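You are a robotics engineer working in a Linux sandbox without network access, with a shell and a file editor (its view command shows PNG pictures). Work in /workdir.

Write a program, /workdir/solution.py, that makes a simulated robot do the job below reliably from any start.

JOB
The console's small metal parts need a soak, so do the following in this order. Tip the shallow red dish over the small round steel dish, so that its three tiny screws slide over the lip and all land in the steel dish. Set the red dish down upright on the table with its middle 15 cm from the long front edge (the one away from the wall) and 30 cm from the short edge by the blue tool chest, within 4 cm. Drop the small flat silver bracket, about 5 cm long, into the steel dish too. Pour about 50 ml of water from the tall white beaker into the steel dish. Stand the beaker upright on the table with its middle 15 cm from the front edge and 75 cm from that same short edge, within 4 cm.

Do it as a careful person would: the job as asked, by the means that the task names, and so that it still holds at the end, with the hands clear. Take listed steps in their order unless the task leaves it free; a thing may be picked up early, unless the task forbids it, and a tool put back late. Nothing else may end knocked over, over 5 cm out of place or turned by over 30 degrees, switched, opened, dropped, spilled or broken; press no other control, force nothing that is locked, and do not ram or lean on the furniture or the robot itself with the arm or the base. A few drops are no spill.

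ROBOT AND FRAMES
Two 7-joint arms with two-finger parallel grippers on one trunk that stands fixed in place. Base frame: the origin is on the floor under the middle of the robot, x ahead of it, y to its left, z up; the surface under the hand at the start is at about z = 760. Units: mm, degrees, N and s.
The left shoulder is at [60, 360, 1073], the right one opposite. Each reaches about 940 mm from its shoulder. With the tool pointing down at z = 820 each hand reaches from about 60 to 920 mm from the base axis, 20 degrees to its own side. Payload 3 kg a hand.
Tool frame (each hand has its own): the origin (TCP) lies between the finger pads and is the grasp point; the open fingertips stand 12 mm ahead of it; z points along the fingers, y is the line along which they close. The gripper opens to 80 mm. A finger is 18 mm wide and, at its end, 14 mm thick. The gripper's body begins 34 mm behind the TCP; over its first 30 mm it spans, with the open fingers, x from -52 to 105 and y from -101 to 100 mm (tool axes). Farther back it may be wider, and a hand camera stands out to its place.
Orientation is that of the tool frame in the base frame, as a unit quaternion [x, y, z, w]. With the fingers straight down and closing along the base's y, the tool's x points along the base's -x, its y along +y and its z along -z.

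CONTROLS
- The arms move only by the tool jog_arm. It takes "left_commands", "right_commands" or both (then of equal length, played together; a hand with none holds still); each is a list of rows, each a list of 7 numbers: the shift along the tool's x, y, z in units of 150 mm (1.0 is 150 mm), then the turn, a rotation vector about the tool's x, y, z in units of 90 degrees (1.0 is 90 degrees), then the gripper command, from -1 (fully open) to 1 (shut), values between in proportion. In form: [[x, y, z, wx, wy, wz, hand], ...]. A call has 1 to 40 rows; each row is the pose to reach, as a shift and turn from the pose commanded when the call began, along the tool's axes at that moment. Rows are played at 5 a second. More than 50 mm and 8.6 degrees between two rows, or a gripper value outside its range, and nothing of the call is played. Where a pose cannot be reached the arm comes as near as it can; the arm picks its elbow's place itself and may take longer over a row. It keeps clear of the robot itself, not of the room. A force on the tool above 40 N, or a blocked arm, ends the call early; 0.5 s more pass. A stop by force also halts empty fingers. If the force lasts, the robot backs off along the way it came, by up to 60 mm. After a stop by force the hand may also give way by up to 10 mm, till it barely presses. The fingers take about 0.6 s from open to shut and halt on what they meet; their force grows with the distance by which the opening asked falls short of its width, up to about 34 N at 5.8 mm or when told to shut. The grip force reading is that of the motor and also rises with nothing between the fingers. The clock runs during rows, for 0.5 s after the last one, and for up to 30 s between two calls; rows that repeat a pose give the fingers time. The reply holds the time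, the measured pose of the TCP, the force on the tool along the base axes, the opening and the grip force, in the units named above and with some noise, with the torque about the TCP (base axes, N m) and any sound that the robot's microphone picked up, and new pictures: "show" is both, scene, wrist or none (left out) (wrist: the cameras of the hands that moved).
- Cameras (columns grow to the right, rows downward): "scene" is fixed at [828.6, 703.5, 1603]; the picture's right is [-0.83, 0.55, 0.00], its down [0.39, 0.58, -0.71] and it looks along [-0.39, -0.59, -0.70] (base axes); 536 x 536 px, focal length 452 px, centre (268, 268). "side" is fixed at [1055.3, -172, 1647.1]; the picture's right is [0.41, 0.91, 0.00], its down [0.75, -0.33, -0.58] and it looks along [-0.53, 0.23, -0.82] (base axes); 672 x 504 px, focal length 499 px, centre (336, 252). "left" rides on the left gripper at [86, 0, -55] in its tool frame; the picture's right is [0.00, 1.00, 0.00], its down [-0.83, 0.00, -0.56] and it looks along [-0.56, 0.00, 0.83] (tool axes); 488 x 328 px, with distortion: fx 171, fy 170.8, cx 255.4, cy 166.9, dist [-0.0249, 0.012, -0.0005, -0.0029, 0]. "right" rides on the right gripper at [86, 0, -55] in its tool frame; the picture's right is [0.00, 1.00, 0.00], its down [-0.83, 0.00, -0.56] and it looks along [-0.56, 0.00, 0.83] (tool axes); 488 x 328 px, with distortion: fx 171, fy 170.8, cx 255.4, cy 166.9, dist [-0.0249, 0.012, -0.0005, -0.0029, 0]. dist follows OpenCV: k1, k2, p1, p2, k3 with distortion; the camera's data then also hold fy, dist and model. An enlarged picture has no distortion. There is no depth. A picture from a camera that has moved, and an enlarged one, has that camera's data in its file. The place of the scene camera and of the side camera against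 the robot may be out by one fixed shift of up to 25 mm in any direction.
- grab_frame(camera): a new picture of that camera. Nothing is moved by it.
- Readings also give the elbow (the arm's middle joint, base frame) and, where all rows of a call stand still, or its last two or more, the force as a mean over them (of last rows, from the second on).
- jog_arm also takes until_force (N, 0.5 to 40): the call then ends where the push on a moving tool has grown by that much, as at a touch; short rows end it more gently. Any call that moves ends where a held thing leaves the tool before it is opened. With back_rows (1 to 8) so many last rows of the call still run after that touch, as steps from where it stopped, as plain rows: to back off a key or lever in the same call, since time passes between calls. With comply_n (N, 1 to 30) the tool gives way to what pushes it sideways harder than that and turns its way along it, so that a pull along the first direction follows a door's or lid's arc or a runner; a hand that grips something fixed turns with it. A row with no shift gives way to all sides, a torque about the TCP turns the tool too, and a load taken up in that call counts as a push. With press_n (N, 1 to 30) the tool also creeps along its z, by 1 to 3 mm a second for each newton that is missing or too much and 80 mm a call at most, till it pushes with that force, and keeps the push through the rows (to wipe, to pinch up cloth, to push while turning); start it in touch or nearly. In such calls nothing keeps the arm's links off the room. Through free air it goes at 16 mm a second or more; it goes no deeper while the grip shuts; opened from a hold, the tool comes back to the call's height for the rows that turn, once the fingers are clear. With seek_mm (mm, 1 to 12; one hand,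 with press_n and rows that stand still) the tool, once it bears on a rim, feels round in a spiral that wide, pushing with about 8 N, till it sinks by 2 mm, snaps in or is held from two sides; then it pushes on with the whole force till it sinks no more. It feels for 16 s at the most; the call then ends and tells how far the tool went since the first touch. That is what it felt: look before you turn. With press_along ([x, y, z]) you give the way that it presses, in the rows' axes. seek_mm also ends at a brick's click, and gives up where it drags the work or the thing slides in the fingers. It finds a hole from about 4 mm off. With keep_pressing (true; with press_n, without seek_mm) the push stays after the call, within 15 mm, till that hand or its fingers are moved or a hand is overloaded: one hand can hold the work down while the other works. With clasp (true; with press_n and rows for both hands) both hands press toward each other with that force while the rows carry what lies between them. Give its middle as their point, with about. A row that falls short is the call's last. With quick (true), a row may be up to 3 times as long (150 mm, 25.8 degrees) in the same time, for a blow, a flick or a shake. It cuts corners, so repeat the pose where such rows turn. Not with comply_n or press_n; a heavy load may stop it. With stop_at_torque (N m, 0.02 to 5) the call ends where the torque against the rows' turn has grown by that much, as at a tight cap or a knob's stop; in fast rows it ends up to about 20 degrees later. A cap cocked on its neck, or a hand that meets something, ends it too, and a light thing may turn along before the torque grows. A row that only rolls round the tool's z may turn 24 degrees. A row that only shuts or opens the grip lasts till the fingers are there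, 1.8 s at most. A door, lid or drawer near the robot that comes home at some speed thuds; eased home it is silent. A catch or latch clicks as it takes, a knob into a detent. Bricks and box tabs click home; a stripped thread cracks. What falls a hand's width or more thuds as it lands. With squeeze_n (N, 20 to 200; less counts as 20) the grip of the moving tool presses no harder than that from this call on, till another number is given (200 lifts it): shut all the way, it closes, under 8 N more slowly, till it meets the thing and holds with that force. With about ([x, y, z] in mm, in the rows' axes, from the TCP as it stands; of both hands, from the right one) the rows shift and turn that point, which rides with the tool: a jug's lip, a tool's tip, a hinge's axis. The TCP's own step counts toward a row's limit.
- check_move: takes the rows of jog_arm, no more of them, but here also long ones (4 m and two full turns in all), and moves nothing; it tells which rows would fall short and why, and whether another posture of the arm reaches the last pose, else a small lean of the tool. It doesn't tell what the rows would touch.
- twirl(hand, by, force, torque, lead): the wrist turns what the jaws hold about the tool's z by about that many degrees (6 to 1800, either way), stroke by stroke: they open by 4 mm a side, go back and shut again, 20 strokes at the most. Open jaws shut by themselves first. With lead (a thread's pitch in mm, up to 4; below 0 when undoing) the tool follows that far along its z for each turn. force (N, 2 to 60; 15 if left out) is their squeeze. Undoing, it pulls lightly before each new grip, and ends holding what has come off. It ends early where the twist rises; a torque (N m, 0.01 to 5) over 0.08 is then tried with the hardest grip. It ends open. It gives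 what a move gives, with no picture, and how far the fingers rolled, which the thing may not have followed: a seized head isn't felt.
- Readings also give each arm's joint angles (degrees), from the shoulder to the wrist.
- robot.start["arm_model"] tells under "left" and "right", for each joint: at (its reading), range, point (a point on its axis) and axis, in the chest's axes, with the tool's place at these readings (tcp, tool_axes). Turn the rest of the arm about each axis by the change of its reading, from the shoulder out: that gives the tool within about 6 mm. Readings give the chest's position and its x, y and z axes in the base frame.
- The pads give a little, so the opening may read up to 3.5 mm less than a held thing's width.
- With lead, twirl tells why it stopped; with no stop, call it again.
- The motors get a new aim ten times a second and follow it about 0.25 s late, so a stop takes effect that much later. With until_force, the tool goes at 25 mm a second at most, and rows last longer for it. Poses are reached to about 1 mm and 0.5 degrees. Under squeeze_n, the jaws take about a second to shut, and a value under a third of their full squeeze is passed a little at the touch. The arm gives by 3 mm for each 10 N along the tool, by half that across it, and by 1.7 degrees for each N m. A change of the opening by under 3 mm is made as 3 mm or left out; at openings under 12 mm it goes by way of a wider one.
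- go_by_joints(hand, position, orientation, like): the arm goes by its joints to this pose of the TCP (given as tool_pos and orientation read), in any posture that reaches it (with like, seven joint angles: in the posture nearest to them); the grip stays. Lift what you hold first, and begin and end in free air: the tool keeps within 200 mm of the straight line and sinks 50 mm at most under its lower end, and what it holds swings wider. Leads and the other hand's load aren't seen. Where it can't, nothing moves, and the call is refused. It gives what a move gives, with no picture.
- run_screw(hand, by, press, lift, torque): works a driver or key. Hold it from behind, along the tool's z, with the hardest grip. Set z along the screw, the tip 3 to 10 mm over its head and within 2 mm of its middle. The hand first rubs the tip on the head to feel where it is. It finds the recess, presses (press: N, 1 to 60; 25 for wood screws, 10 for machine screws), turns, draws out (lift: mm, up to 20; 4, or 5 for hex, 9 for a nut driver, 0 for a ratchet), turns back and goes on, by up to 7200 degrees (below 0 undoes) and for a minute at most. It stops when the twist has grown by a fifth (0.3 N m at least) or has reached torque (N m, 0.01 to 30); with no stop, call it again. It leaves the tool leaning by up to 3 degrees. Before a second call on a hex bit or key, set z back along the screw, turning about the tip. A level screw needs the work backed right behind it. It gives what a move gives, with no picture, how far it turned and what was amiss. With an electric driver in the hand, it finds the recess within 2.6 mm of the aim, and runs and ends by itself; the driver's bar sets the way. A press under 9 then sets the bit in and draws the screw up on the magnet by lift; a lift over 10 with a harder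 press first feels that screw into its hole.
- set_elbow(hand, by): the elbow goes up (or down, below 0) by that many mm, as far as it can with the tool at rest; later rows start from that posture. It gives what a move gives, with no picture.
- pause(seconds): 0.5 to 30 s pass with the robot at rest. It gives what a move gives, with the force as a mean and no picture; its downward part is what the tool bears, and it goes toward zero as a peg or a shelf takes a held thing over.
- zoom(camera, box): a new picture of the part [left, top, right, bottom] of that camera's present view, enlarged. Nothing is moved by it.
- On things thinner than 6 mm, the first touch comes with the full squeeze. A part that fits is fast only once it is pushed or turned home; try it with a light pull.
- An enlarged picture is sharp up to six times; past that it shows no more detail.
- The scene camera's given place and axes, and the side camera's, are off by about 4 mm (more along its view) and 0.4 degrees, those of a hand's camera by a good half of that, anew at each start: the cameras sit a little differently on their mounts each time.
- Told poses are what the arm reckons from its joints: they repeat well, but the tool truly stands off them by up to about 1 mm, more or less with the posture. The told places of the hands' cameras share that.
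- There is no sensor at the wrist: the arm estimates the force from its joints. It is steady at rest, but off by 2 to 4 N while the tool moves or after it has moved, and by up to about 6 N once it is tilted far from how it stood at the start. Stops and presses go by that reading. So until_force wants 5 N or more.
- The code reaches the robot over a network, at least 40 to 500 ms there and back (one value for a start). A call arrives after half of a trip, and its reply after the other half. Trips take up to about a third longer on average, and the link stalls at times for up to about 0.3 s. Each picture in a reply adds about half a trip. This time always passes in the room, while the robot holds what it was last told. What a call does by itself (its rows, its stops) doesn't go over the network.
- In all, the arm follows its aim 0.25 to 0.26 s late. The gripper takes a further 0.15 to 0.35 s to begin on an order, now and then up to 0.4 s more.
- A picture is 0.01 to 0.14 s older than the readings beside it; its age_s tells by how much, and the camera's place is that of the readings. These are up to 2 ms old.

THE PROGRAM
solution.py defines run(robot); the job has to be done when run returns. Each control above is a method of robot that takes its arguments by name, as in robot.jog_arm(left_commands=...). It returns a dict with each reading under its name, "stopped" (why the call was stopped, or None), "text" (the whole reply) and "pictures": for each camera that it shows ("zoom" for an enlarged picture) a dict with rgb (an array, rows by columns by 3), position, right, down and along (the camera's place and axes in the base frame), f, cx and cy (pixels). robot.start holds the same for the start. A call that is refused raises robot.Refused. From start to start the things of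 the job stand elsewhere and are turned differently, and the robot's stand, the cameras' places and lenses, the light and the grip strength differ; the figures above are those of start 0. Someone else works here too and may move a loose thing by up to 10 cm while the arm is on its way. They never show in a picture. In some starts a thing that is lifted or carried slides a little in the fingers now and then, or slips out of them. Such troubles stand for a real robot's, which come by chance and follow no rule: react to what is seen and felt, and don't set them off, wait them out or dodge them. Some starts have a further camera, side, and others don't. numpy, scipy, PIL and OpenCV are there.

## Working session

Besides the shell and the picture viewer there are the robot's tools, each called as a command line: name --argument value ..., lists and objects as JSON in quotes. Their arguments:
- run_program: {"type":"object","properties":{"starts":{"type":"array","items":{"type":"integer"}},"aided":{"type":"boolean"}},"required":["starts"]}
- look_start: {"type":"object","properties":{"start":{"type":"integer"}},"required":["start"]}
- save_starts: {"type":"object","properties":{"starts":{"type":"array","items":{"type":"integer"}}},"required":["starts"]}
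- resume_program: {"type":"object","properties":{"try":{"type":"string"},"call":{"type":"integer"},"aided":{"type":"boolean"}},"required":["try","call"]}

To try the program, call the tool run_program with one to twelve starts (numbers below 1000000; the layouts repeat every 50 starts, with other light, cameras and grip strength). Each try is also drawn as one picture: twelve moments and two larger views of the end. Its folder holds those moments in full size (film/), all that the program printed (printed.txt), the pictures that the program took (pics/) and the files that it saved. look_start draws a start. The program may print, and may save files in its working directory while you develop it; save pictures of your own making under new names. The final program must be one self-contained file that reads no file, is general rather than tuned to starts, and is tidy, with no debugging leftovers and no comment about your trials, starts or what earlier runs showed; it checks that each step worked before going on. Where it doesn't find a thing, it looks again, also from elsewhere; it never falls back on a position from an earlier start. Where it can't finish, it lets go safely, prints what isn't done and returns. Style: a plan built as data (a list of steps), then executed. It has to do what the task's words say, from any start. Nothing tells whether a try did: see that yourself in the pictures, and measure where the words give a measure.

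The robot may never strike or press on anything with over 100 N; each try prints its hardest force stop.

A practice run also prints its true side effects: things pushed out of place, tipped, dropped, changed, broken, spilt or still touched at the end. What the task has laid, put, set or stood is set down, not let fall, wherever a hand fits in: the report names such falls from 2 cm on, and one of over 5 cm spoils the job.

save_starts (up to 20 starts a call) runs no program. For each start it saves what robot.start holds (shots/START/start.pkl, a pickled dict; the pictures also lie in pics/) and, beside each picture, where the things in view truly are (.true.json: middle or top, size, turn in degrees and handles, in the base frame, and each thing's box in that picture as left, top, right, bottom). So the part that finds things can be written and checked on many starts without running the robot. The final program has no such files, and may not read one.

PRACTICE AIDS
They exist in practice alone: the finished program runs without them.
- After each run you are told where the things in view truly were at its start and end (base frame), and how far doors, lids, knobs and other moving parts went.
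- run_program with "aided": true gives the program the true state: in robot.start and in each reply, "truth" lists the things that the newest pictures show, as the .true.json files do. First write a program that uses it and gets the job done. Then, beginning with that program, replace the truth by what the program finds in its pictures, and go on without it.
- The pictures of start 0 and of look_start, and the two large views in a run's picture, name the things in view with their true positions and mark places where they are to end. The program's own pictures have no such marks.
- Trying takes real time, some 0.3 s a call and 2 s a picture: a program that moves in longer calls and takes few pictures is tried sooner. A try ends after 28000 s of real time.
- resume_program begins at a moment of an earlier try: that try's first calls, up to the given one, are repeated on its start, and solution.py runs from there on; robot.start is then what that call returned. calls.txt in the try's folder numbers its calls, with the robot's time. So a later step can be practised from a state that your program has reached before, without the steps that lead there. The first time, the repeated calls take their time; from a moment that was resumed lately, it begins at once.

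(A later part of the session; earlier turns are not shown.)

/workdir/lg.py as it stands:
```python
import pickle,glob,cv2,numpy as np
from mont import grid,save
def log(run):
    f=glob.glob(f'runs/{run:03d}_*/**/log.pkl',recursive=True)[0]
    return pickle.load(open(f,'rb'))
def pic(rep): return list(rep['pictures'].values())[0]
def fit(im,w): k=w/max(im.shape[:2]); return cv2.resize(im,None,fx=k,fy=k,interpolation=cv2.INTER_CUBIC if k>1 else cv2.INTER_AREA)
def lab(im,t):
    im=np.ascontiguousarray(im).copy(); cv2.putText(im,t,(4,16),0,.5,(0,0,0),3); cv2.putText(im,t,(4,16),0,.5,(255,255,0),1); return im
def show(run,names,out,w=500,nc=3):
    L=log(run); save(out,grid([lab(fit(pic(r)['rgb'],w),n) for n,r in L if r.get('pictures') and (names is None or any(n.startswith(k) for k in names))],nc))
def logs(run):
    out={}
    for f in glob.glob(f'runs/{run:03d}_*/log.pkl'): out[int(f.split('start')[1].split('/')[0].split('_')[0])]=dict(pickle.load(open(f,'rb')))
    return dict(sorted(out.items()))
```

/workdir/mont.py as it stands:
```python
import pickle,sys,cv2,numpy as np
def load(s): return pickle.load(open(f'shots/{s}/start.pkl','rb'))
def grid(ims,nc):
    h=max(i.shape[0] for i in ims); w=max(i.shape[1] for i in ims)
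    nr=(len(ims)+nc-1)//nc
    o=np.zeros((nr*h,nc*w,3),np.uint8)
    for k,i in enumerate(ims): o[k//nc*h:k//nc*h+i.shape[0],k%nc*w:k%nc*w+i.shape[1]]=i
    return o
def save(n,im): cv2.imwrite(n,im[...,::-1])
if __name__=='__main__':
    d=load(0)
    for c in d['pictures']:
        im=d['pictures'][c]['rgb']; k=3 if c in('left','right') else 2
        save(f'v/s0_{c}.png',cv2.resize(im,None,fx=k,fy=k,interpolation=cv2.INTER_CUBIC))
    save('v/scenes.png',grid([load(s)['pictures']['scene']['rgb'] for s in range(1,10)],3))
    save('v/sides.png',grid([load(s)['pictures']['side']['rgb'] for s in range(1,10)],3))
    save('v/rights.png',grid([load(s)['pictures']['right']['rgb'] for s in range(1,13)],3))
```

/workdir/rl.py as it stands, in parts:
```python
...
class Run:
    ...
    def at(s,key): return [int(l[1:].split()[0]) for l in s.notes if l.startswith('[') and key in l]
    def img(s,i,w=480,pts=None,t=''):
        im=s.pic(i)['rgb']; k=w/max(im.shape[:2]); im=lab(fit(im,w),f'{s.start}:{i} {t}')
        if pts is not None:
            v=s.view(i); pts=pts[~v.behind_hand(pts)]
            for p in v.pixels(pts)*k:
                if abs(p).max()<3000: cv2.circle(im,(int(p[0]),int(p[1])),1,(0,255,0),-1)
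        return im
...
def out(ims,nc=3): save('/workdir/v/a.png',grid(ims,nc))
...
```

```bash
cd /workdir && cat src/c_hand.py
```

```text
# ---------------------------------------------------------------- the hands

CAMERA = shift(86, 0, -55)
HAND_BODY = np.vstack([
    box_points((-26, 26), (-101, 101), (-100, -35)),    # gripper
    box_points((-52, -26), (-20, 20), (-100, -35)),     # its connector
    box_points((26, 105), (-22, 22), (-110, -46)),      # camera
    *(around(radius, np.arange(0, 360, 6), z)           # wrist links, to whichever side they stand
      for radius, z in product((50, 70, 90, 110, 130), (-155, -205, -255))),
])


def camera_at(eye, heading, pitch):
    """The tool pose that puts its camera at eye; with more pitch it looks more steeply down."""
    return shift(*eye) @ turn("z", heading) @ DOWN @ turn("y", pitch) @ inv(CAMERA)


class Hand:
    """One arm with its gripper and camera.

    pose is what the tool was last told. seat is the pose of its load in the tool frame, and
    parallax the shift by which the camera sees the load off that seat.
    """

    def __init__(self, robot, side):
        self.robot, self.side, self.reply = robot, side, robot.start
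        self.outward = 1 if side == "left" else -1
        self.shoulder = np.array([60, 360 * self.outward, 1073])
        self.rest = shift(450, 480 * self.outward, 1140) @ turn("z", -85 * self.outward) @ DOWN
        self.pose = self.measured()
        self.aperture = 80.0
        self.load = self.seat = self.parallax = None

    def reading(self, name):
        return self.reply[f"{self.side}_{name}"]

    def measured(self):
        pose = shift(*self.reading("tool_pos"))
        pose[:3, :3] = Rotation.from_quat(self.reading("orientation")).as_matrix()
        return pose

    def hull(self, aperture=None):
        """Points on the hand and its load in the tool frame, leaving out the fingertips."""
        half = (aperture or self.reading("opening")) / 2 + 17
        parts = [HAND_BODY, box_points((-9, 9), (-half, half), (-35, -2))]
        if self.load:
            parts.append(moved(self.seat, self.load.outline()))
        return np.vstack(parts)

    def strain(self, pose):
        """By how many mm the pose stretches or folds the arm beyond what is easy."""
        wrist = moved(pose, (0, 0, -210)) - self.shoulder
        return max(norm(wrist) - 750, 340 - norm(wrist[:2]), 0)

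    def commands(self, way):
        rows, last = [], np.zeros(3)
        for pose in way:
            short = rotation_between(self.pose, pose)
            long = short * (1 - 360 / max(norm(short), 1e-9))
            last = short if norm(short - last) <= norm(long - last) else long
            offset = moved(inv(self.pose), pose[:3, 3])
            rows.append(np.r_[offset / 150, last / 90, 1 - self.aperture / 40].tolist())
        return {f"{self.side}_commands": rows}

    def first_miss(self, way):
        """The index of the first pose of the way that the arm falls short of, or None."""
        try:
            text = self.robot.check_move(**self.commands(way))["text"]
        except self.robot.Refused:
            return 0
        if "every row is in reach" in text:
            return None
        return min(map(int, re.findall(r"rows? (\d+)", text)), default=1) - 1

    def play(self, rows, **options):
        """Go through the poses at five a second; returns why the arm stopped early, or None."""
        for first in range(0, len(rows), 40):
            part = rows[first:first + 40]
            self.reply = self.robot.jog_arm(**self.commands(part), **options)
            distance, angle = apart(part[-1], self.measured())
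            on_track = not self.reply["stopped"] and distance < 4 and angle < 1.5
            self.pose = blend(part[-1], self.measured(), 0.3 if on_track else 1)
            if self.reply["stopped"]:
                break
        if self.load and self.reading("opening") < 0.8:
            raise Setback(f"the {self.load.name} left the fingers")
        return self.reply["stopped"]

    def move(self, *poses, step=40.0, swing=8.0):
        stopped = self.play(stepped(self.pose, poses, step, swing))
        if stopped:
            raise Setback(stopped)

    def feel(self, pose, slack):
        """Move gently until something is touched; whether the pose is then within slack."""
        for force in (6, 8):
            self.play(stepped(self.pose, [pose], 4, 2), until_force=force)
            if apart(self.pose, pose)[0] < slack:
                return True
        return False

    def grip(self, aperture):
        self.aperture = aperture
        self.play([self.pose] * 3)
        return self.reading("opening")

    def look(self):
        picture = self.robot.grab_frame(camera=self.side)["pictures"][self.side]
        return View(picture, self.measured(), self.reading("opening"))

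    def zoom(self, view, points):
        """An enlarged view of where the points lie in this camera's present view."""
        where = view.pixels(points)
        low = np.clip(where.min(axis=0) - 8, 0, view.size - 30)
        high = np.clip(where.max(axis=0) + 8, low + 30, view.size)
        reply = self.robot.zoom(camera=self.side, box=np.r_[low, high].astype(int).tolist())
        return View(reply["pictures"]["zoom"], view.tool, view.opening)

    def look_at_load(self):
        view = self.look()
        return self.zoom(view, moved(view.tool @ self.seat, self.load.outline() * 1.15))

    def check_seat(self):
        """Follow a vessel that has slid or swung between the pads; returns the view of it."""
        view = self.look_at_load()

        def posed(slide, swing):
            return view.tool @ self.parallax @ shift(0, 0, slide) @ turn("y", swing) @ self.seat

        starts = [(0, 0)]
        fits = [fit_rim(view, self.load, posed, start) for start in starts]
        (slide, swing), share = max(fits, key=lambda fit: fit[1] - norm(fit[0]) / 100)
        note("seat", share, slide, swing, error(self.load, view.tool @ self.seat), self.reading("opening"))
        return view


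# ---------------------------------------------------------------- the bench

MARGINS = (5, 10, 15, 20, 30)
Option = namedtuple("Option", "cost way choice", defaults=[None])


class Bench:
    """What is known of the table and the things on it, and the hands' ways among them."""

    def __init__(self, robot):
        self.hands = {side: Hand(robot, side) for side in ("right", "left")}
        self.patch = Patch(*WORKSPACE, 5.0)
        self.relief = np.full((self.patch.x.size, self.patch.y.size), 200.0)
        self.table = None
        self.places = {}
        self.lost = set()
        self.failed_grasps = []
        self.water = None

    def other(self, hand):
        return next(other for other in self.hands.values() if other is not hand)

    def footprint(self, thing, extra):
        local = moved(inv(self.places[thing]), self.patch.points(0))
        x, y, _ = np.moveaxis(abs(local), -1, 0)
        if isinstance(thing, Vessel):
            return np.hypot(x, y) < thing.radius + extra
        return (x < thing.length / 2 + extra) & (y < thing.width / 2 + extra)

    def covers(self, leave_out=None):
        """For each margin, the heights above which a point keeps that far from everything."""
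        heights = self.relief
        for thing in self.places.keys() - {leave_out}:
            heights = np.maximum(heights, self.footprint(thing, 1) * thing.height)
        return {margin: TABLE_Z + 0.6 * margin + ndimage.grey_dilation(
            heights, footprint=np.hypot(*self.patch.offsets(margin)) <= margin + 1)
            for margin in MARGINS}

    def lift_needed(self, cover, hull, poses):
        """By how much the poses have to rise for the hull to stay above the cover."""
        points = np.vstack([moved(pose, hull) for pose in poses])
        return (cover[self.patch.cells(points)] - points[:, 2]).max()

    def awkwardness(self, hand, covers, hull, poses):
        """A cost that grows as the poses crowd the clutter, strain the arm or twist the wrist."""
        crowding = sum(ramp(self.lift_needed(cover, hull, poses), 0, 6) * (15 / margin) ** 1.5
                       for margin, cover in covers.items())
        return crowding + max(map(hand.strain, poses)) / 15 + apart(poses[0], DOWN)[1] / 90

    def routes(self, hand, goal, cover):
        """Ways up, across and down to the goal that stay above the cover, lowest first."""
        start, hull = hand.pose, hand.hull()
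        level = max(start[2, 3], goal[2, 3])
        ends = at_height(start, level), at_height(goal, level)
        across = np.cross((0, 0, 1), goal[:3, 3] - start[:3, 3]) / max(gap(start, goal), 1)
        spins = (0, 180) if apart(start, goal)[1] > 80 else (0,)
        found = []
        for aside, spin in product((0, 70, -70, 140, -140), spins):
            via = shift(*aside * across) @ blend(*ends, 0.5)
            via[:3, :3] = turn("z", spin)[:3, :3] @ via[:3, :3]
            way = [ends[0], via, ends[1]]
            lift = max(self.lift_needed(cover, hull, stepped(ends[0], way, 20, 10)), 0)
            cost = lift + abs(aside) / 4 + apart(via, DOWN)[1] / 10 + hand.strain(via)
            found.append(Option(cost, [*(raised(pose, lift) for pose in way), goal]))
        return [option.way for option in sorted(found, key=attrgetter("cost"))]

    def approach(self, hand, options):
        """Go to the first pose of the cheapest option whose way is in reach; returns the option."""
        cover = self.covers()[20]
        pace = {"step": 22, "swing": 6} if hand.load else {}
        for rank, option in enumerate(sorted(options, key=attrgetter("cost"))[:60]):
            for route in self.routes(hand, option.way[0], cover)[:3]:
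                miss = hand.first_miss(route + option.way[1:])
                if miss is None:
                    if rank: note("  rank", rank, option.cost, min(o.cost for o in options))
                    hand.move(*route, **pace)
                    return option
                if miss >= len(route):
                    break
        raise OutOfReach(f"the {hand.side} hand finds no clear way within its reach")

    def withdraw(self, hand):
        """Take an empty hand to its rest, from where it overlooks the middle of the table."""
        if apart(hand.pose, hand.rest)[0] > 10:
            self.approach(hand, [Option(0, [hand.rest])])
            hand.grip(80)

    def allowed(self, thing, patch):
        """The cells where the thing may be: on the table and not where another vessel is."""
        points = patch.points(TABLE_Z)
        free = (moved(inv(self.table), points)[..., :2] > 10).all(axis=-1)
        for other, pose in self.places.items():
            if other is not thing and isinstance(other, Vessel):
                free &= norm(points[..., :2] - pose[:2, 3], axis=-1) > other.radius
        return free

    def without_loads(self, view):
        for hand in self.hands.values():
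            if hand.load:
                view.blank_out(moved(hand.pose @ hand.seat, hand.load.outline() * 1.05))
        return view

    def sight(self, hand, thing):
        """Look for the thing near its last place without moving; the close view of it, or None."""
        wide = self.without_loads(hand.look())
        patch = Patch.about(self.places[thing], 200, 2.0)
        score, pose = spot(thing)([wide], patch, self.allowed(thing, patch), thing)
        first = score
        if score < 0.05:
            note("sight", hand.side, thing.name, first)
            return None
        close = hand.zoom(wide, moved(pose, around(52, np.arange(0, 360, 30))))
        close = self.without_loads(close)
        if isinstance(thing, Vessel):
            middle, score = fit_rim(close, thing, shift, pose[:3, 3])
            scale = (pose[2, 3] - close.eye[2]) / (middle[2] - close.eye[2])
            pose = shift(*close.eye + scale * (middle - close.eye))
            found = score > 0.4 and abs(scale - 1) < 0.08
        else:
            patch = Patch.about(pose, 55, 0.5)
            score, pose = spot_plate([close], patch, True, thing, range(0, 180, 2))
            if apart(pose, self.places[thing])[1] > 90:
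                pose = pose @ turn("z", 180)
            found, scale = score > 0.15, 1
        note("sight", hand.side, thing.name, first, score, scale, pose[:2, 3], error(thing, pose))
        if found:
            self.places[thing] = pose
            self.lost.discard(thing)
        return close if found else None

    def confirm(self, thing, lookers, within):
        """Make sure that the thing still is where it was last seen."""
        before = self.places[thing]
        if not any(self.sight(hand, thing) for hand in lookers):
            self.lost.add(thing)
            raise Setback(f"the {thing.name} is no longer seen at its place")
        if max(apart(before, self.places[thing])) > within:
            self.lost.add(thing)
            raise Setback(f"the {thing.name} has moved")

    def inspect(self, hand, thing):
        """The close view of the thing from above its last place, from higher up if need be."""
        for height in (230, 330, 430):
            above = raised(self.places[thing], height)[:3, 3]
            options = []
            for heading, (pitch, back) in product(range(-90, 91, 30), LOOKS_DOWN):
                pose = camera_at(above - around(back, heading), heading, pitch)
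                cost = back + hand.strain(pose) + apart(hand.pose, pose)[1] / 5
                options.append(Option(cost, [pose]))
            self.approach(hand, options)
            view = self.sight(hand, thing)
            if view:
                return view
        self.lost.add(thing)
        raise Setback(f"the {thing.name} is not to be seen")


LOOKS_DOWN = ((18, 0), (5, 40), (-5, 140), (-15, 260))


def spot(thing):
    return spot_vessel if isinstance(thing, Vessel) else spot_plate
```

```bash
cd /workdir && cat src/d_job.py && cat rl.py
```

```text
# ---------------------------------------------------------------- taking hold

Grasp = namedtuple("Grasp", "cost tool seat aperture")


def rim_grasps(vessel):
    """Pinches of the wall, with the tool's pose in the vessel's frame.

    In the seat, x points to the lip that is poured over: opposite the fingers on a shallow
    vessel, and on a deep one beside them, where its weight hardly turns it between the pads.
    """
    deep = vessel.height > vessel.radius
    for heading, side, pitch in product(range(-150, 151, 15), (1, -1), (0, -10, -20, 12, 25)):
        depth = 24 - 0.42 * abs(pitch) if deep else -1 - 0.1 * abs(pitch)
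        pinch = shift(0, side * (vessel.outer(max(depth, 0)) - 1.4), -depth)
        lip = turn("z", 0 if deep else -90 * side)

        def leaning(angle):
            return pinch @ turn("x", -side * angle) @ DOWN @ turn("y", pitch)

        seat = inv(leaning(vessel.flare)) @ lip
        for steeper in (0,) if deep else (4, 10):
            tool = turn("z", heading) @ leaning(vessel.flare - steeper)
            yield Grasp(abs(pitch) / 15 + steeper / 5, tool, seat, 30 if deep else 18)


def plate_grasps(plate):
    """Grips across or along the plate, with the fingertips just above the table."""
    for heading, pitch, roll in product((0, 90, 180, 270), (0, 20, -20), (0, 6, -6)):
        width = plate.length if heading % 180 else plate.width
        tool = turn("z", heading) @ turn("x", roll) @ DOWN @ turn("y", pitch)
        tips = moved(tool, list(product((-9, 9), (-width / 2 - 20, width / 2 + 20), (12,))))
        tool = raised(tool, 1 - plate.height - tips[:, 2].min())
        cost = width / 40 + abs(pitch) / 20 + abs(roll) * width / 60
        yield Grasp(cost, tool, inv(tool), width + 18)


def hover(bench, hand, thing):
    """Go above the thing, turned for the best grasp within reach; returns that grasp."""
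    covers, options = bench.covers(thing), []
    for grasp in (rim_grasps if isinstance(thing, Vessel) else plate_grasps)(thing):
        pose = bench.places[thing] @ grasp.tool
        near = pose @ shift(0, 0, -30)
        failures = sum(max(apart(pose, failed)) < 20 for failed in bench.failed_grasps)
        cost = grasp.cost + 3 * failures
        cost += bench.awkwardness(hand, covers, hand.hull(grasp.aperture), [near, pose])
        options.append(Option(cost, [raised(near, 55), near, pose], grasp))
    option = bench.approach(hand, options)
    note("grasp", hand.side, option.cost, option.choice.aperture, Rotation.from_matrix((option.way[-1] @ DOWN)[:3, :3]).as_euler("ZXY", degrees=True))
    return option.choice


def pick_up(bench, side, thing):
    """Take hold of the thing and lift it, unless it is held already; returns the hand."""
    hand = bench.hands[side]
    for holder in (hand, bench.other(hand)):
        if holder.load is thing:
            return holder
    try:
        bench.withdraw(bench.other(hand))
        grasp = hover(bench, hand, thing)
    except OutOfReach:
        bench.withdraw(hand)
        hand = bench.other(hand)
        grasp = hover(bench, hand, thing)
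    hand.grip(grasp.aperture)
    bench.confirm(thing, [hand], within=12)
    pose = bench.places[thing] @ grasp.tool
    hand.move(pose @ shift(0, 0, grasp.tool[2, 3] - 26), step=15)
    bench.confirm(thing, [hand], within=9)
    if not hand.feel(pose, 3.5):
        bench.failed_grasps.append(pose)
        raise Setback(f"the hand met something on its way down to the {thing.name}")
    width = hand.grip(0)
    note("shut", width, hand.pose[:3, 3], hand.reading("force"), hand.reading("joint angles"))
    if width < 1:
        bench.lost.add(thing)
        raise Setback(f"the fingers missed the {thing.name}")
    hand.load, hand.seat = thing, grasp.seat
    del bench.places[thing]
    if thing is BEAKER:
        view = hand.look_at_load()
        offset, share = fit_rim(
            view, thing, lambda *offset: view.tool @ shift(*offset) @ grasp.seat, (0, 0, 0))
        note("parallax", offset, share)
        hand.parallax = shift(*offset)
    hand.move(raised(hand.pose, 12), step=4)
    return hand


def let_go(bench, hand):
    """Open the fingers a little and draw them back."""
    hand.load = None
    hand.grip(min(hand.reading("opening") + 14, 80))
    hand.move(hand.pose @ shift(0, 0, -50), step=12)


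# ---------------------------------------------------------------- tilting a vessel

def tilting_way(bench, hand, into, heading, tilts, cover):
    """Tool poses that tilt the load with its lip over a vessel, each as low as the cover allows."""
    hull, way = hand.hull(), []
    lip = bench.places[into] @ turn("z", heading) @ shift(-10, 0, 0)
    for tilt in tilts:
        pose = lip @ turn("y", tilt) @ shift(-hand.load.radius, 0, 0) @ inv(hand.seat)
        way.append(raised(pose, bench.lift_needed(cover, hull, [pose])))
    return way


def bring_over(bench, hand, into, full_tilt):
    """Carry the upright load's lip over a vessel, from a side with room to tilt; its heading."""
    covers, options = bench.covers(), []
    lookout = moved(inv(bench.places[into]), bench.other(hand).pose[:3, 3])
    for heading in range(-180, 180, 15):
        way = tilting_way(bench, hand, into, heading, np.linspace(0, full_tilt, 9), covers[10])
        way[0] = raised(way[0], 6)
        lip = moved(way[-1] @ hand.seat, (hand.load.radius, 0, 0))
        cost = lip[2] / 4 + bench.awkwardness(hand, covers, HAND_BODY, way)
        options.append(Option(cost, way, heading))
    heading = bench.approach(hand, options).choice
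    note("heading", heading)
    return heading


def tilt(bench, hand, into, heading, tilts):
    hand.move(*tilting_way(bench, hand, into, heading, tilts, bench.covers()[10]), step=25)


def gauge(bench, hand, vessel):
    """The millilitres in a standing vessel, once two slanting looks into it agree."""
    headings, found = set(range(-90, 91, 30)), []
    for _ in range(5):
        rim, options = bench.places[vessel][:3, 3], []
        for heading in headings:
            pose = camera_at(rim - around(85, heading, -135), heading, 0)
            options.append(Option(hand.strain(pose) + apart(hand.pose, pose)[1] / 5, [pose], heading))
        headings.remove(bench.approach(hand, options).choice)
        view = bench.sight(hand, vessel)
        if view is None:
            bench.inspect(hand, vessel)
            continue
        middle, _ = fit_rim(view, vessel, shift, bench.places[vessel][:3, 3])
        level = water_level(view, vessel, shift(*middle))
        note("level", level, level and vessel.volume(level))
        if level is not None:
            alike = [other for other in found if abs(other - level) < 1]
            if alike:
                return vessel.volume(np.mean([level, *alike]))
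            found.append(level)
    raise Setback(f"the water in the {vessel.name} cannot be made out")


# ---------------------------------------------------------------- the steps

def survey(bench):
    """Find the table, the things of the job and the heights of the clutter."""
    views = []
    for hand, aside in product(bench.hands.values(), (130, 290, 450)):
        bench.approach(hand, [Option(0, [camera_at((410, aside * hand.outward, 1260), 0, 20)])])
        views.append(hand.look())
    bench.table = find_table(views[1::3])
    if bench.table is None:
        raise Setback("the table's edges are not to be seen")
    note("table", bench.table[:2, 3], bench.table[1, 0], error("table", bench.table))
    sweeps = []
    for side, stations in (("left", range(670, 1111, 110)), ("right", range(610, 169, -110))):
        hand = bench.hands[side]
        sweeps.append([])
        for station in stations:
            eyes = [moved(bench.table, (depth, station, 420)) for depth in range(280, 99, -20)]
            poses = [camera_at(eye, 0, 12) for eye in eyes]
            bench.approach(hand, [Option(hand.strain(pose) + rank, [pose])
                                  for rank, pose in enumerate(poses)])
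            sweeps[-1].append(hand.look())
        views += sweeps[-1]
    patch = Patch(*WORKSPACE, 2.5)
    relief = measure_relief(sweeps, bench.patch) * bench.allowed(None, bench.patch)
    for thing in (STEEL_DISH, BEAKER, RED_DISH, BRACKET):
        score, pose = spot(thing)(views, patch, bench.allowed(thing, patch), thing)
        rival = spot(thing)(views, patch, bench.allowed(thing, patch) & (norm(patch.points(0)[..., :2] - pose[:2, 3], axis=-1) > 50), thing)[0]
        note("survey", thing.name, score, rival, pose[:2, 3], error(thing, pose))
        bench.places[thing] = pose
        relief[bench.footprint(thing, 12) & (relief < thing.height + 40)] = 0
    bench.relief = relief
    stash("relief", bench.relief)


def tip(bench, side, source, into):
    hand = pick_up(bench, side, source)
    bench.confirm(into, [bench.other(hand), hand], within=200)
    heading = bring_over(bench, hand, into, 110)
    tilt(bench, hand, into, heading, np.linspace(0, 56, 15))
    bench.confirm(into, [hand, bench.other(hand)], within=15)
    tilt(bench, hand, into, heading, [*np.linspace(56, 110, 28), 110, 110, 110])
    note("tipped", hand.pose[:3, 3], hand.reading("joint angles"))
    tilt(bench, hand, into, heading, np.linspace(105, 0, 18))
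    hand.look_at_load(); note("emptied")
    bench.inspect(hand, into)


def set_down(bench, side, thing, where):
    hand = pick_up(bench, side, thing)
    goal = shift(*moved(bench.table, (*where, thing.height)))
    covers, hull, options = bench.covers(), hand.hull(), []
    for heading in range(0, 360, 15):
        pose = goal @ turn("z", heading) @ inv(hand.seat)
        cost = bench.awkwardness(hand, covers, hull, [raised(pose, 15)])
        options.append(Option(cost, [raised(pose, 15), pose], heading))
    heading = bench.approach(hand, options).choice
    if thing is BEAKER:
        hand.check_seat()
    pose = goal @ turn("z", heading) @ inv(hand.seat)
    if not hand.feel(raised(pose, -3), 8):
        raise Setback(f"the {thing.name} met something above the table")
    note("down", hand.pose[2, 3] - pose[2, 3], hand.reading("force"))
    bench.places[thing] = goal
    let_go(bench, hand)
    bench.inspect(hand, thing)


def drop(bench, side, thing, into):
    hand = pick_up(bench, side, thing)
    covers, options = bench.covers(), []
    for heading in range(-120, 121, 15):
        tool = shift(0, 0, 16) @ turn("z", heading) @ DOWN
        pose = bench.places[into] @ tool
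        cost = bench.awkwardness(hand, covers, HAND_BODY, [raised(pose, -18)])
        options.append(Option(cost, [raised(pose, 45), raised(pose, -18)], tool))
    tool = bench.approach(hand, options).choice
    bench.confirm(into, [hand, bench.other(hand)], within=15)
    pose = bench.places[into] @ tool
    hand.move(raised(pose, 8), step=15)
    bench.confirm(into, [hand, bench.other(hand)], within=8)
    hand.feel(raised(pose, -18 if hand.reading("opening") < 25 else 0), 4)
    let_go(bench, hand)
    bench.inspect(hand, into)


def pour(bench, side, source, into, millilitres):
    if bench.water is None:
        bench.withdraw(bench.other(bench.hands[side]))
        bench.water = gauge(bench, bench.hands[side], source)
    hand = pick_up(bench, side, source)
    hand.check_seat()
    bench.confirm(into, [bench.other(hand), hand], within=200)
    first, last = source.brim_tilt(bench.water), source.brim_tilt(bench.water - millilitres)
    heading = bring_over(bench, hand, into, last + 5)
    hand.check_seat()
    tilt(bench, hand, into, heading, np.linspace(0, first - 8, 14))
    for looker in (hand, bench.other(hand)): bench.sight(looker, into)
    hand.check_seat()
    tilt(bench, hand, into, heading, [first - 6, first - 4, first - 3] + [last] * 15 + [first - 2, first - 8])
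    note("poured", first, last, hand.pose[:3, 3], hand.reading("joint angles"))
    hand.check_seat()
    tilt(bench, hand, into, heading, np.linspace(first - 10, 0, 12))


def finish(bench):
    note("POURED", bench.water - gauge(bench, bench.hands["left"], BEAKER))
    bench.inspect(bench.hands["left"], STEEL_DISH)
    for hand in bench.hands.values():
        bench.withdraw(hand)


def recover(bench):
    """After a setback: draw the hands back, hold what they carry upright and find what is lost."""
    for hand in bench.hands.values():
        thing, hand.load = hand.load, None
        if thing and hand.grip(0) > 0.8:
            hand.load = thing
            held = hand.pose @ hand.seat
            level = at_height(standing(held, thing), held[2, 3]) @ inv(hand.seat)
            cover, hull = bench.covers()[20], hand.hull()
            hand.move(*(raised(pose, max(bench.lift_needed(cover, hull, [pose]), 0) + 40)
                        for pose in stepped(hand.pose, [level], 10, 5)), step=20)
            continue
        if thing:
            bench.places[thing] = standing(hand.pose @ hand.seat, thing)
            bench.lost.add(thing)
        if hand.pose[2, 3] < TABLE_Z + 180:
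            let_go(bench, hand)
    for thing in list(bench.lost):
        free = [hand for hand in bench.hands.values() if not hand.load]
        hand = min(free, key=lambda hand: gap(hand.pose, bench.places[thing]))
        if len(free) == 2 or not bench.sight(hand, thing):
            bench.inspect(hand, thing)


PLAN = [
    ("look over the table", survey, {}),
    ("tip the screws into the steel dish", tip,
     {"side": "right", "source": RED_DISH, "into": STEEL_DISH}),
    ("set the red dish down", set_down,
     {"side": "right", "thing": RED_DISH, "where": (150, 300)}),
    ("drop the bracket into the steel dish", drop,
     {"side": "right", "thing": BRACKET, "into": STEEL_DISH}),
    ("pour 50 ml into the steel dish", pour,
     {"side": "left", "source": BEAKER, "into": STEEL_DISH, "millilitres": 50}),
    ("stand the beaker on the table", set_down,
     {"side": "left", "thing": BEAKER, "where": (150, 750)}),
    ("take the hands away", finish, {}),
]


def run(robot):
    bench = Bench(robot)
    for words, step, arguments in PLAN:
        note("==", words)
        for attempt in range(4):
            try:
                if attempt:
                    recover(bench)
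                step(bench, **arguments)
                break
            except Setback as setback:
                note("SETBACK", setback)
                print(f"{words}: {setback}")
        else:
            return
import pickle,glob,sys,time
from lg import fit,lab
from mont import grid,save
exec(''.join(open(f).read() for f in sorted(glob.glob('/workdir/src/*.py'))))
np.set_printoptions(precision=1,suppress=True,linewidth=200)
def note(*a): pass
def error(*a): return ''
NAMES={RED_DISH:'screw dish',STEEL_DISH:'steel rinse dish',BEAKER:'water beaker',BRACKET:'drive bracket'}
class Run:
    def __init__(s,run,start=None):
        s.dir=glob.glob(f'/workdir/runs/{run:03d}_start{"*" if start is None else start}')[0]
        s.log,s.stash=pickle.load(open(s.dir+'/log.pkl','rb')); s.notes=open(s.dir+'/notes.txt').read().split('\n')
        s.start=int(s.dir.split('start')[1])
    def side(s,i): return s.log[i][1]['camera']
    def state(s,i,side=None):
        side=side or s.side(i)
        for n,k,r in s.log[i::-1]:
            if side+'_tool_pos' in r:
                T=shift(*r[side+'_tool_pos']); T[:3,:3]=Rotation.from_quat(r[side+'_orientation']).as_matrix(); return T,r[side+'_opening']
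    def pic(s,i): return list(s.log[i][2]['pictures'].values())[0]
    def view(s,i): return View(s.pic(i),*s.state(i))
    def truth(s,i,name):
        for n,k,r in s.log[i::-1]:
            for t in r.get('truth') or []:
                if t['name']==NAMES.get(name,name): return t
    def at(s,key): return [int(l[1:].split()[0]) for l in s.notes if l.startswith('[') and key in l]
    def img(s,i,w=480,pts=None,t=''):
        im=s.pic(i)['rgb']; k=w/max(im.shape[:2]); im=lab(fit(im,w),f'{s.start}:{i} {t}')
        if pts is not None:
            v=s.view(i); pts=pts[~v.behind_hand(pts)]
            for p in v.pixels(pts)*k:
                if abs(p).max()<3000: cv2.circle(im,(int(p[0]),int(p[1])),1,(0,255,0),-1)
        return im
def runs(run): return [Run(run,int(d.split('start')[1])) for d in sorted(glob.glob(f'/workdir/runs/{run:03d}_start*'),key=lambda d:int(d.split('start')[1]))]
def out(ims,nc=3): save('/workdir/v/a.png',grid(ims,nc))
def drawH(H,t=''):
    im=cv2.resize(cv2.applyColorMap(np.uint8(H*1.27),cv2.COLORMAP_TURBO)[...,::-1],None,fx=4,fy=4,interpolation=0).copy()
    for i in range(2,H.shape[0],5):
        for j in range(5,H.shape[1],7):
            if H[i,j]>0: cv2.putText(im,str(int(H[i,j])),(j*4-8,i*4+4),0,.33,(255,255,255),1)
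    return lab(im,t)
```

View /workdir/start0/pics/000_side.png

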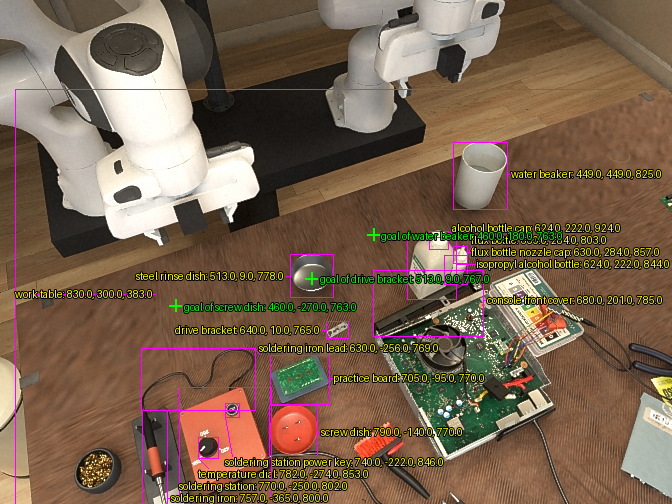

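```bash
cd /workdir && ls runs && cat runs/013_start2/notes.txt && cat lg.py mont.py && python -c "
from rl import *
r=Run(13,2)
for t in r.log[0][2]['truth']: print(t)
"
```

```text
003_start0
004_start0
005_start0
006_start0
006_start1
006_start13
006_start2
006_start4
006_start8
007_start37
008_start13
008_start24
008_start36
009_start0
010_start0
011_start0
012_start0
013_start0
013_start1
013_start13
013_start2
013_start29
013_start36
013_start37
013_start8
[0 0s] == look over the table
[18 13s] table [ 270. -572.] 0.00 err [10. -2.]
[48 39s] survey steel dish 0.81 0.30 [440.  -37.5] err [ 1.  -0.5 -0.5] tilt 0/0
[48 39s] survey beaker 0.73 0.15 [370.  122.5] err [ 1.  -0.5  0. ] tilt 0/0
[48 39s] survey red dish 0.80 0.28 [ 737.5 -140. ] err [-2.5  0.  -0.5] tilt 0/0
[48 39s] survey bracket 0.64 0.38 [632.5  -7.5] err [1.5 0.5 0. ] 4 deg tilt 0/0
[48 39s] == tip the screws into the steel dish
[53 79s] grasp right 5.33 18 [ 30.  -18.1  12. ]
[56 80s] sight right red dish 0.72 0.95 1.01 [ 740.1 -138.9] err [ 0.1  1.1 -0.5] tilt 0/0
[59 82s] sight right red dish 0.48 0.85 1.00 [ 740.1 -139.4] err [ 0.1  0.6 -0.5] tilt 0/0
[61 86s] shut 3.60 [ 719.8 -103.9  781.5] [0.4, 1.0, 2.1] [19.6, 57.4, 8.4, 72.0, -28.8, 64.8, 12.3]
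[64 87s] sight left steel dish 0.29 0.74 1.00 [438.6 -36. ] err [-0.4  1.  -0.5] tilt 0/0
[66 93s] heading -90
[69 96s] sight right steel dish 0.33 0.89 1.00 [439.1 -37.4] err [ 0.1 -0.4 -0.5] tilt 0/0
[70 103s] tipped [439.  -57.6 890.4] [-48.6, 51.3, 61.9, 138.5, 64.9, 49.0, -64.9]
[73 108s] emptied
[77 110s] sight right steel dish 0.82 1.00 1.01 [439.9 -37. ] err [ 0.9  0.  -0.5] tilt 0/0
[77 110s] == set the red dish down
[80 117s] STOP stopped in row 5 (right hand): the force on the tool changed by as much as was asked; the commanded pose now l
[80 117s] down 0.10 [0.4, -0.6, 0.1]
[86 122s] sight right red dish 0.95 0.98 1.01 [ 419.8 -272.1] err [ 0.8 -0.1 -0.5] tilt 0/0
[86 122s] == drop the bracket into the steel dish
[88 125s] grasp right 4.61 32 [-30.   6.  -0.]
[91 127s] sight right bracket 0.65 0.61 1 [633. -10.] err [ 2. -2.  0.] 2 deg tilt 0/0
[94 130s] sight right bracket 0.47 0.47 1 [635.5 -11.5] err [ 4.5 -3.5  0. ] 0 deg tilt 0/0
[96 135s] shut 0.00 [633.3 -10.3 776.3] [0.7, 0.6, 3.1] [26.9, 43.9, 4.4, 101.6, -0.5, 29.2, 62.4]
[96 135s] SETBACK the fingers missed the bracket
[102 141s] sight right bracket 0.61 0.60 1 [632.5  -5.5] err [-0.5  0.5  0. ] -1 deg tilt 0/0
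[104 144s] grasp right 4.29 32 [-36.   6.  -0.]
[107 146s] sight right bracket 0.64 0.61 1 [634.5  -7.5] err [ 1.5 -1.5  0. ] 1 deg tilt 0/0
[110 149s] sight right bracket 0.49 0.48 1 [636.5  -9. ] err [ 3.5 -3.   0. ] 1 deg tilt 0/0
[112 154s] shut 9.90 [634.4  -7.7 775.6] [-0.8, 0.7, 0.2] [28.1, 44.4, 3.4, 100.8, 0.1, 29.5, 64.4]
[117 159s] sight right steel dish 0.55 0.90 1.01 [440.1 -37.8] err [ 1.1 -0.8 -0.5] tilt 0/0
[120 160s] sight right steel dish 0.29 1.00 1.01 [440.3 -38. ] err [ 1.3 -1.  -0.5] tilt 0/0
[127 168s] sight right steel dish 0.81 1.00 1.01 [439.8 -37. ] err [ 0.8  0.  -0.5] tilt 0/0
[127 168s] == pour 50 ml into the steel dish
[134 178s] sight left beaker 0.68 0.95 0.99 [368.8 122.1] err [-0.2 -0.9  0. ] tilt 0/0
[134 178s] level 73.41 314.42
[138 180s] sight left beaker 0.66 0.95 0.99 [368.8 121.9] err [-0.2 -1.1  0. ] tilt 0/0
[138 180s] level 73.63 313.10
[140 184s] grasp left 0.02 30 [-0.  -1.6 -0. ]
[143 185s] sight left beaker 0.53 0.94 0.99 [369.1 122. ] err [ 0.1 -1.   0. ] tilt 0/0
[146 187s] sight left beaker 0.36 0.86 0.99 [369.1 121.8] err [ 0.1 -1.2  0. ] tilt 0/0
[148 192s] shut 4.00 [369.4 167.8 865.9] [-1.7, 0.9, 1.3] [-4.8, -7.0, 39.6, 163.1, 16.0, 21.8, 19.7]
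[150 192s] parallax [-3.7 -0.7  0.8] 0.77
[153 193s] seat 0.69 0.58 0.13 err [-0.3 -2.6  0.4] tilt 0/1 4.00
[155 193s] sight right steel dish 0.48 0.88 1.01 [439.3 -34.1] err [ 0.3  2.9 -0.5] tilt 0/0
[157 196s] heading -15
[159 196s] seat 0.67 1.32 0.34 err [-0.9 -2.2  0.5] tilt 0/1 4.00
[161 200s] sight left steel dish 0.00
[163 200s] sight right steel dish 0.47 0.84 1.01 [439.4 -34.2] err [ 0.4  2.8 -0.5] tilt 0/0
[165 200s] seat 0.39 0.70 -0.87 err [-1.8 -1.6  1.1] tilt 51/51 4.00
[166 205s] poured 58.86 62.22 [394.3  25.6 867.3] [1.0, 40.4, 40.1, 106.6, -0.6, 86.8, 30.5]
[168 205s] seat 0.40 1.17 -0.84 err [-1.2 -2.3  1.5] tilt 51/51 4.00
[169 208s] == stand the beaker on the table
[173 212s] seat 0.74 1.11 -0.27 err [-0.8 -2.7  0.1] tilt 0/1 4.00
[174 214s] STOP stopped in row 5 (left hand): the force on the tool changed by as much as was asked; the commanded pose now li
[174 214s] down 0.80 [0.1, 0.8, -2.8]
[180 219s] sight left beaker 0.87 1.00 1.00 [420.9 179.4] err [-0.1 -1.6  0. ] tilt 0/0
[180 219s] == take the hands away
[184 222s] sight left beaker 0.78 0.98 1.00 [421.1 179.4] err [ 0.1 -1.6  0. ] tilt 0/0
[184 222s] level 78.14 286.15
[188 224s] sight left beaker 0.77 0.94 0.99 [421.6 179.2] err [ 0.6 -1.8  0. ] tilt 0/0
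[188 224s] level 78.14 286.15
[188 224s] POURED 27.61
[192 226s] sight left steel dish 0.85 1.00 1.00 [439.7 -38.4] err [ 0.7 -1.4 -0.5] tilt 0/0
import pickle,glob,cv2,numpy as np
from mont import grid,save
def log(run):
    f=glob.glob(f'runs/{run:03d}_*/**/log.pkl',recursive=True)[0]
    return pickle.load(open(f,'rb'))
def pic(rep): return list(rep['pictures'].values())[0]
def fit(im,w): k=w/max(im.shape[:2]); return cv2.resize(im,None,fx=k,fy=k,interpolation=cv2.INTER_CUBIC if k>1 else cv2.INTER_AREA)
def lab(im,t):
    im=np.ascontiguousarray(im).copy(); cv2.putText(im,t,(4,16),0,.5,(0,0,0),3); cv2.putText(im,t,(4,16),0,.5,(255,255,0),1); return im
def show(run,names,out,w=500,nc=3):
    L=log(run); save(out,grid([lab(fit(pic(r)['rgb'],w),n) for n,r in L if r.get('pictures') and (names is None or any(n.startswith(k) for k in names))],nc))
def logs(run):
    out={}
    for f in glob.glob(f'runs/{run:03d}_*/log.pkl'): out[int(f.split('start')[1].split('/')[0].split('_')[0])]=dict(pickle.load(open(f,'rb')))
    return dict(sorted(out.items()))
import pickle,sys,cv2,numpy as np
def load(s): return pickle.load(open(f'shots/{s}/start.pkl','rb'))
def grid(ims,nc):
    h=max(i.shape[0] for i in ims); w=max(i.shape[1] for i in ims)
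    nr=(len(ims)+nc-1)//nc
    o=np.zeros((nr*h,nc*w,3),np.uint8)
    for k,i in enumerate(ims): o[k//nc*h:k//nc*h+i.shape[0],k%nc*w:k%nc*w+i.shape[1]]=i
    return o
def save(n,im): cv2.imwrite(n,im[...,::-1])
if __name__=='__main__':
    d=load(0)
    for c in d['pictures']:
        im=d['pictures'][c]['rgb']; k=3 if c in('left','right') else 2
        save(f'v/s0_{c}.png',cv2.resize(im,None,fx=k,fy=k,interpolation=cv2.INTER_CUBIC))
    save('v/scenes.png',grid([load(s)['pictures']['scene']['rgb'] for s in range(1,10)],3))
    save('v/sides.png',grid([load(s)['pictures']['side']['rgb'] for s in range(1,10)],3))
    save('v/rights.png',grid([load(s)['pictures']['right']['rgb'] for s in range(1,13)],3))
{'name': 'screw dish', 'centre': [740.0, -140.0, 770.0], 'size': [84.0, 82.0, 19.0], 'yaw': -90.0, 'tilt': 0, 'foot_top_z': [760.0, 779.0]}
{'name': 'steel rinse dish', 'centre': [439.0, -37.0, 778.0], 'size': [90.0, 88.0, 35.0], 'yaw': -45.0, 'tilt': 0, 'foot_top_z': [760.0, 795.0]}
{'name': 'work table', 'centre': [780.0, 300.0, 383.0], 'size': [1750.0, 1030.0, 767.0], 'yaw': -90.0, 'tilt': 0, 'foot_top_z': [0.0, 767.0]}
{'name': 'drive bracket', 'centre': [631.0, -8.0, 765.0], 'size': [44.0, 14.0, 10.0], 'yaw': -34.0, 'tilt': 0, 'foot_top_z': [760.0, 770.0]}
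{'name': 'water beaker', 'centre': [369.0, 123.0, 825.0], 'size': [96.0, 94.0, 130.0], 'yaw': -83.0, 'tilt': 0, 'foot_top_z': [760.0, 890.0]}
{'name': 'alcohol bottle cap', 'centre': [574.0, 222.0, 924.0], 'size': [32.0, 32.0, 16.0], 'yaw': -89.0, 'tilt': 0, 'foot_top_z': [916.0, 932.0]}
{'name': 'flux bottle nozzle cap', 'centre': [580.0, 284.0, 857.0], 'size': [27.0, 27.0, 39.0], 'yaw': -90.0, 'tilt': 0, 'foot_top_z': [838.0, 877.0]}
{'name': 'isopropyl alcohol bottle', 'centre': [574.0, 222.0, 844.0], 'size': [62.0, 62.0, 169.0], 'yaw': -89.0, 'tilt': 0, 'foot_top_z': [760.0, 929.0]}
{'name': 'flux bottle', 'centre': [580.0, 284.0, 803.0], 'size': [35.0, 35.0, 86.0], 'yaw': -90.0, 'tilt': 0, 'foot_top_z': [760.0, 846.0]}
{'name': 'console front cover', 'centre': [630.0, 201.0, 785.0], 'size': [257.0, 60.0, 50.0], 'yaw': -90.0, 'tilt': 0, 'foot_top_z': [760.0, 810.0]}
{'name': 'cooling fan rotor', 'centre': [725.0, 163.0, 813.0], 'moves': 'turns', 'axis': [0.0, 0.0, 1.0], 'pivot': [725.0, 163.0, 812.0], 'now': -0.0, 'shut_open': [0.0, 360.0]}
{'name': 'soldering station power key', 'centre': [690.0, -222.0, 846.0], 'handles': [[690.0, -222.0, 847.0]], 'moves': 'slides', 'axis': [0.0, 0.0, -1.0], 'now': -0.0, 'shut_open': [0.0, 2.0]}
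{'name': 'temperature dial', 'centre': [732.0, -274.0, 853.0], 'handles': [[732.0, -274.0, 855.0]], 'moves': 'turns', 'axis': [0.0, 0.0, -1.0], 'pivot': [732.0, -274.0, 850.0], 'now': -120.0, 'shut_open': [-120.0, 120.0]}
{'name': 'soldering iron lead', 'centre': [580.0, -256.0, 769.0], 'corners': [[648.0, -218.0, 800.0], [564.0, -167.0, 762.0], [555.0, -348.0, 764.0], [612.0, -365.0, 798.0]], 'top_z': 800.0}
{'name': 'yellow jumper wire', 'centre': [768.0, 327.0, 835.0], 'corners': [[790.0, 278.0, 785.0], [748.0, 385.0, 823.0], [748.0, 385.0, 823.0], [789.0, 277.0, 779.0]], 'top_z': 872.0}
{'name': 'red jumper wire', 'centre': [772.0, 316.0, 829.0], 'corners': [[793.0, 263.0, 783.0], [753.0, 388.0, 823.0], [753.0, 388.0, 823.0], [786.0, 263.0, 799.0]], 'top_z': 850.0}
```

```bash
cd /workdir && grep -A40 "== pour" runs/013_start1/notes.txt | cut -c1-170 | sed -n 6,40p; python -c "
from rl import *
ims=[]
for s in (1,0,2):
    r=Run(13,s)
    for i in (r.at('parallax')+r.at('seat '))[:4]:
        ims.append(r.img(i,400))
out(ims,4)
"
```

```text
[140 207s] grasp left 0.02 30 [-0.  -1.6 -0. ]
[143 209s] sight left beaker 0.62 0.99 0.98 [371.5  92.3] err [0.5 1.3 0. ] tilt 0/0
[146 211s] sight left beaker 0.37 0.82 0.97 [370.8  93. ] err [-0.2  2.   0. ] tilt 0/0
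[148 216s] shut 4.60 [372.  138.3 866. ] [-0.3, 1.7, 1.5] [2.2, -3.7, 34.4, 160.2, 9.1, 21.8, 28.1]
[150 216s] parallax [-3.6  0.4  3.3] 0.65
[153 218s] seat 0.38 1.85 -8.08 err [ 1.2 -0.2 11.4] tilt 0/1 4.60
[155 218s] sight right steel dish 0.51 0.93 1.00 [ 418.4 -114.5] err [ 2.4 -1.5 -0.5] tilt 0/0
[157 223s] heading 0
[159 223s] seat 0.43 0.98 -5.29 err [ 0.9 -0.6  9.9] tilt 0/1 4.60
[161 227s] sight left steel dish 0.01
[163 227s] sight right steel dish 0.45 0.90 1.00 [ 418.5 -114.4] err [ 2.5 -1.4 -0.5] tilt 0/0
[165 227s] seat 0.35 0.79 -1.68 err [ 7.9 -2.   6.8] tilt 48/48 4.60
[166 234s] poured 56.54 59.88 [358.9 -68.6 869.2] [3.5, 42.4, 44.9, 107.9, 7.7, 73.6, 45.5]
[168 234s] seat 0.32 3.74 -5.03 err [ 7.7 -1.6  6.7] tilt 49/48 4.60
[169 237s] == stand the beaker on the table
[173 242s] seat 0.36 1.25 -9.19 err [-0.1 -0.7 10.2] tilt 0/1 4.60
[174 244s] STOP stopped in row 4 (left hand): the force on the tool changed by as much as was asked; the commanded pose now li
[175 245s] STOP stopped in row 3 (left hand): the force on the tool changed by as much as was asked; the commanded pose now li
[175 245s] SETBACK the beaker met something above the table
[181 249s] seat 0.39 1.13 -9.98 err [ 0.7 -2.  11.3] tilt 0/1 4.60
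[182 251s] STOP stopped in row 3 (left hand): the force on the tool changed by as much as was asked; the commanded pose now li
[183 252s] STOP stopped in row 3 (left hand): the force on the tool changed by as much as was asked; the commanded pose now li
[183 252s] SETBACK the beaker met something above the table
[189 257s] seat 0.28 0.82 -8.87 err [ 0.8 -0.8  9.7] tilt 0/1 4.60
[190 259s] STOP stopped in row 4 (left hand): the force on the tool changed by as much as was asked; the commanded pose now li
[191 260s] STOP stopped in row 3 (left hand): the force on the tool changed by as much as was asked; the commanded pose now li
[191 260s] SETBACK the beaker met something above the table
[197 265s] seat 0.40 -0.86 -8.00 err [ 0.3 -1.4  9.9] tilt 0/1 4.60
[198 267s] STOP stopped in row 3 (left hand): the force on the tool changed by as much as was asked; the commanded pose now li
[199 268s] STOP stopped in row 2 (left hand): the force on the tool changed by as much as was asked; the commanded pose now li
[199 268s] SETBACK the beaker met something above the table
```

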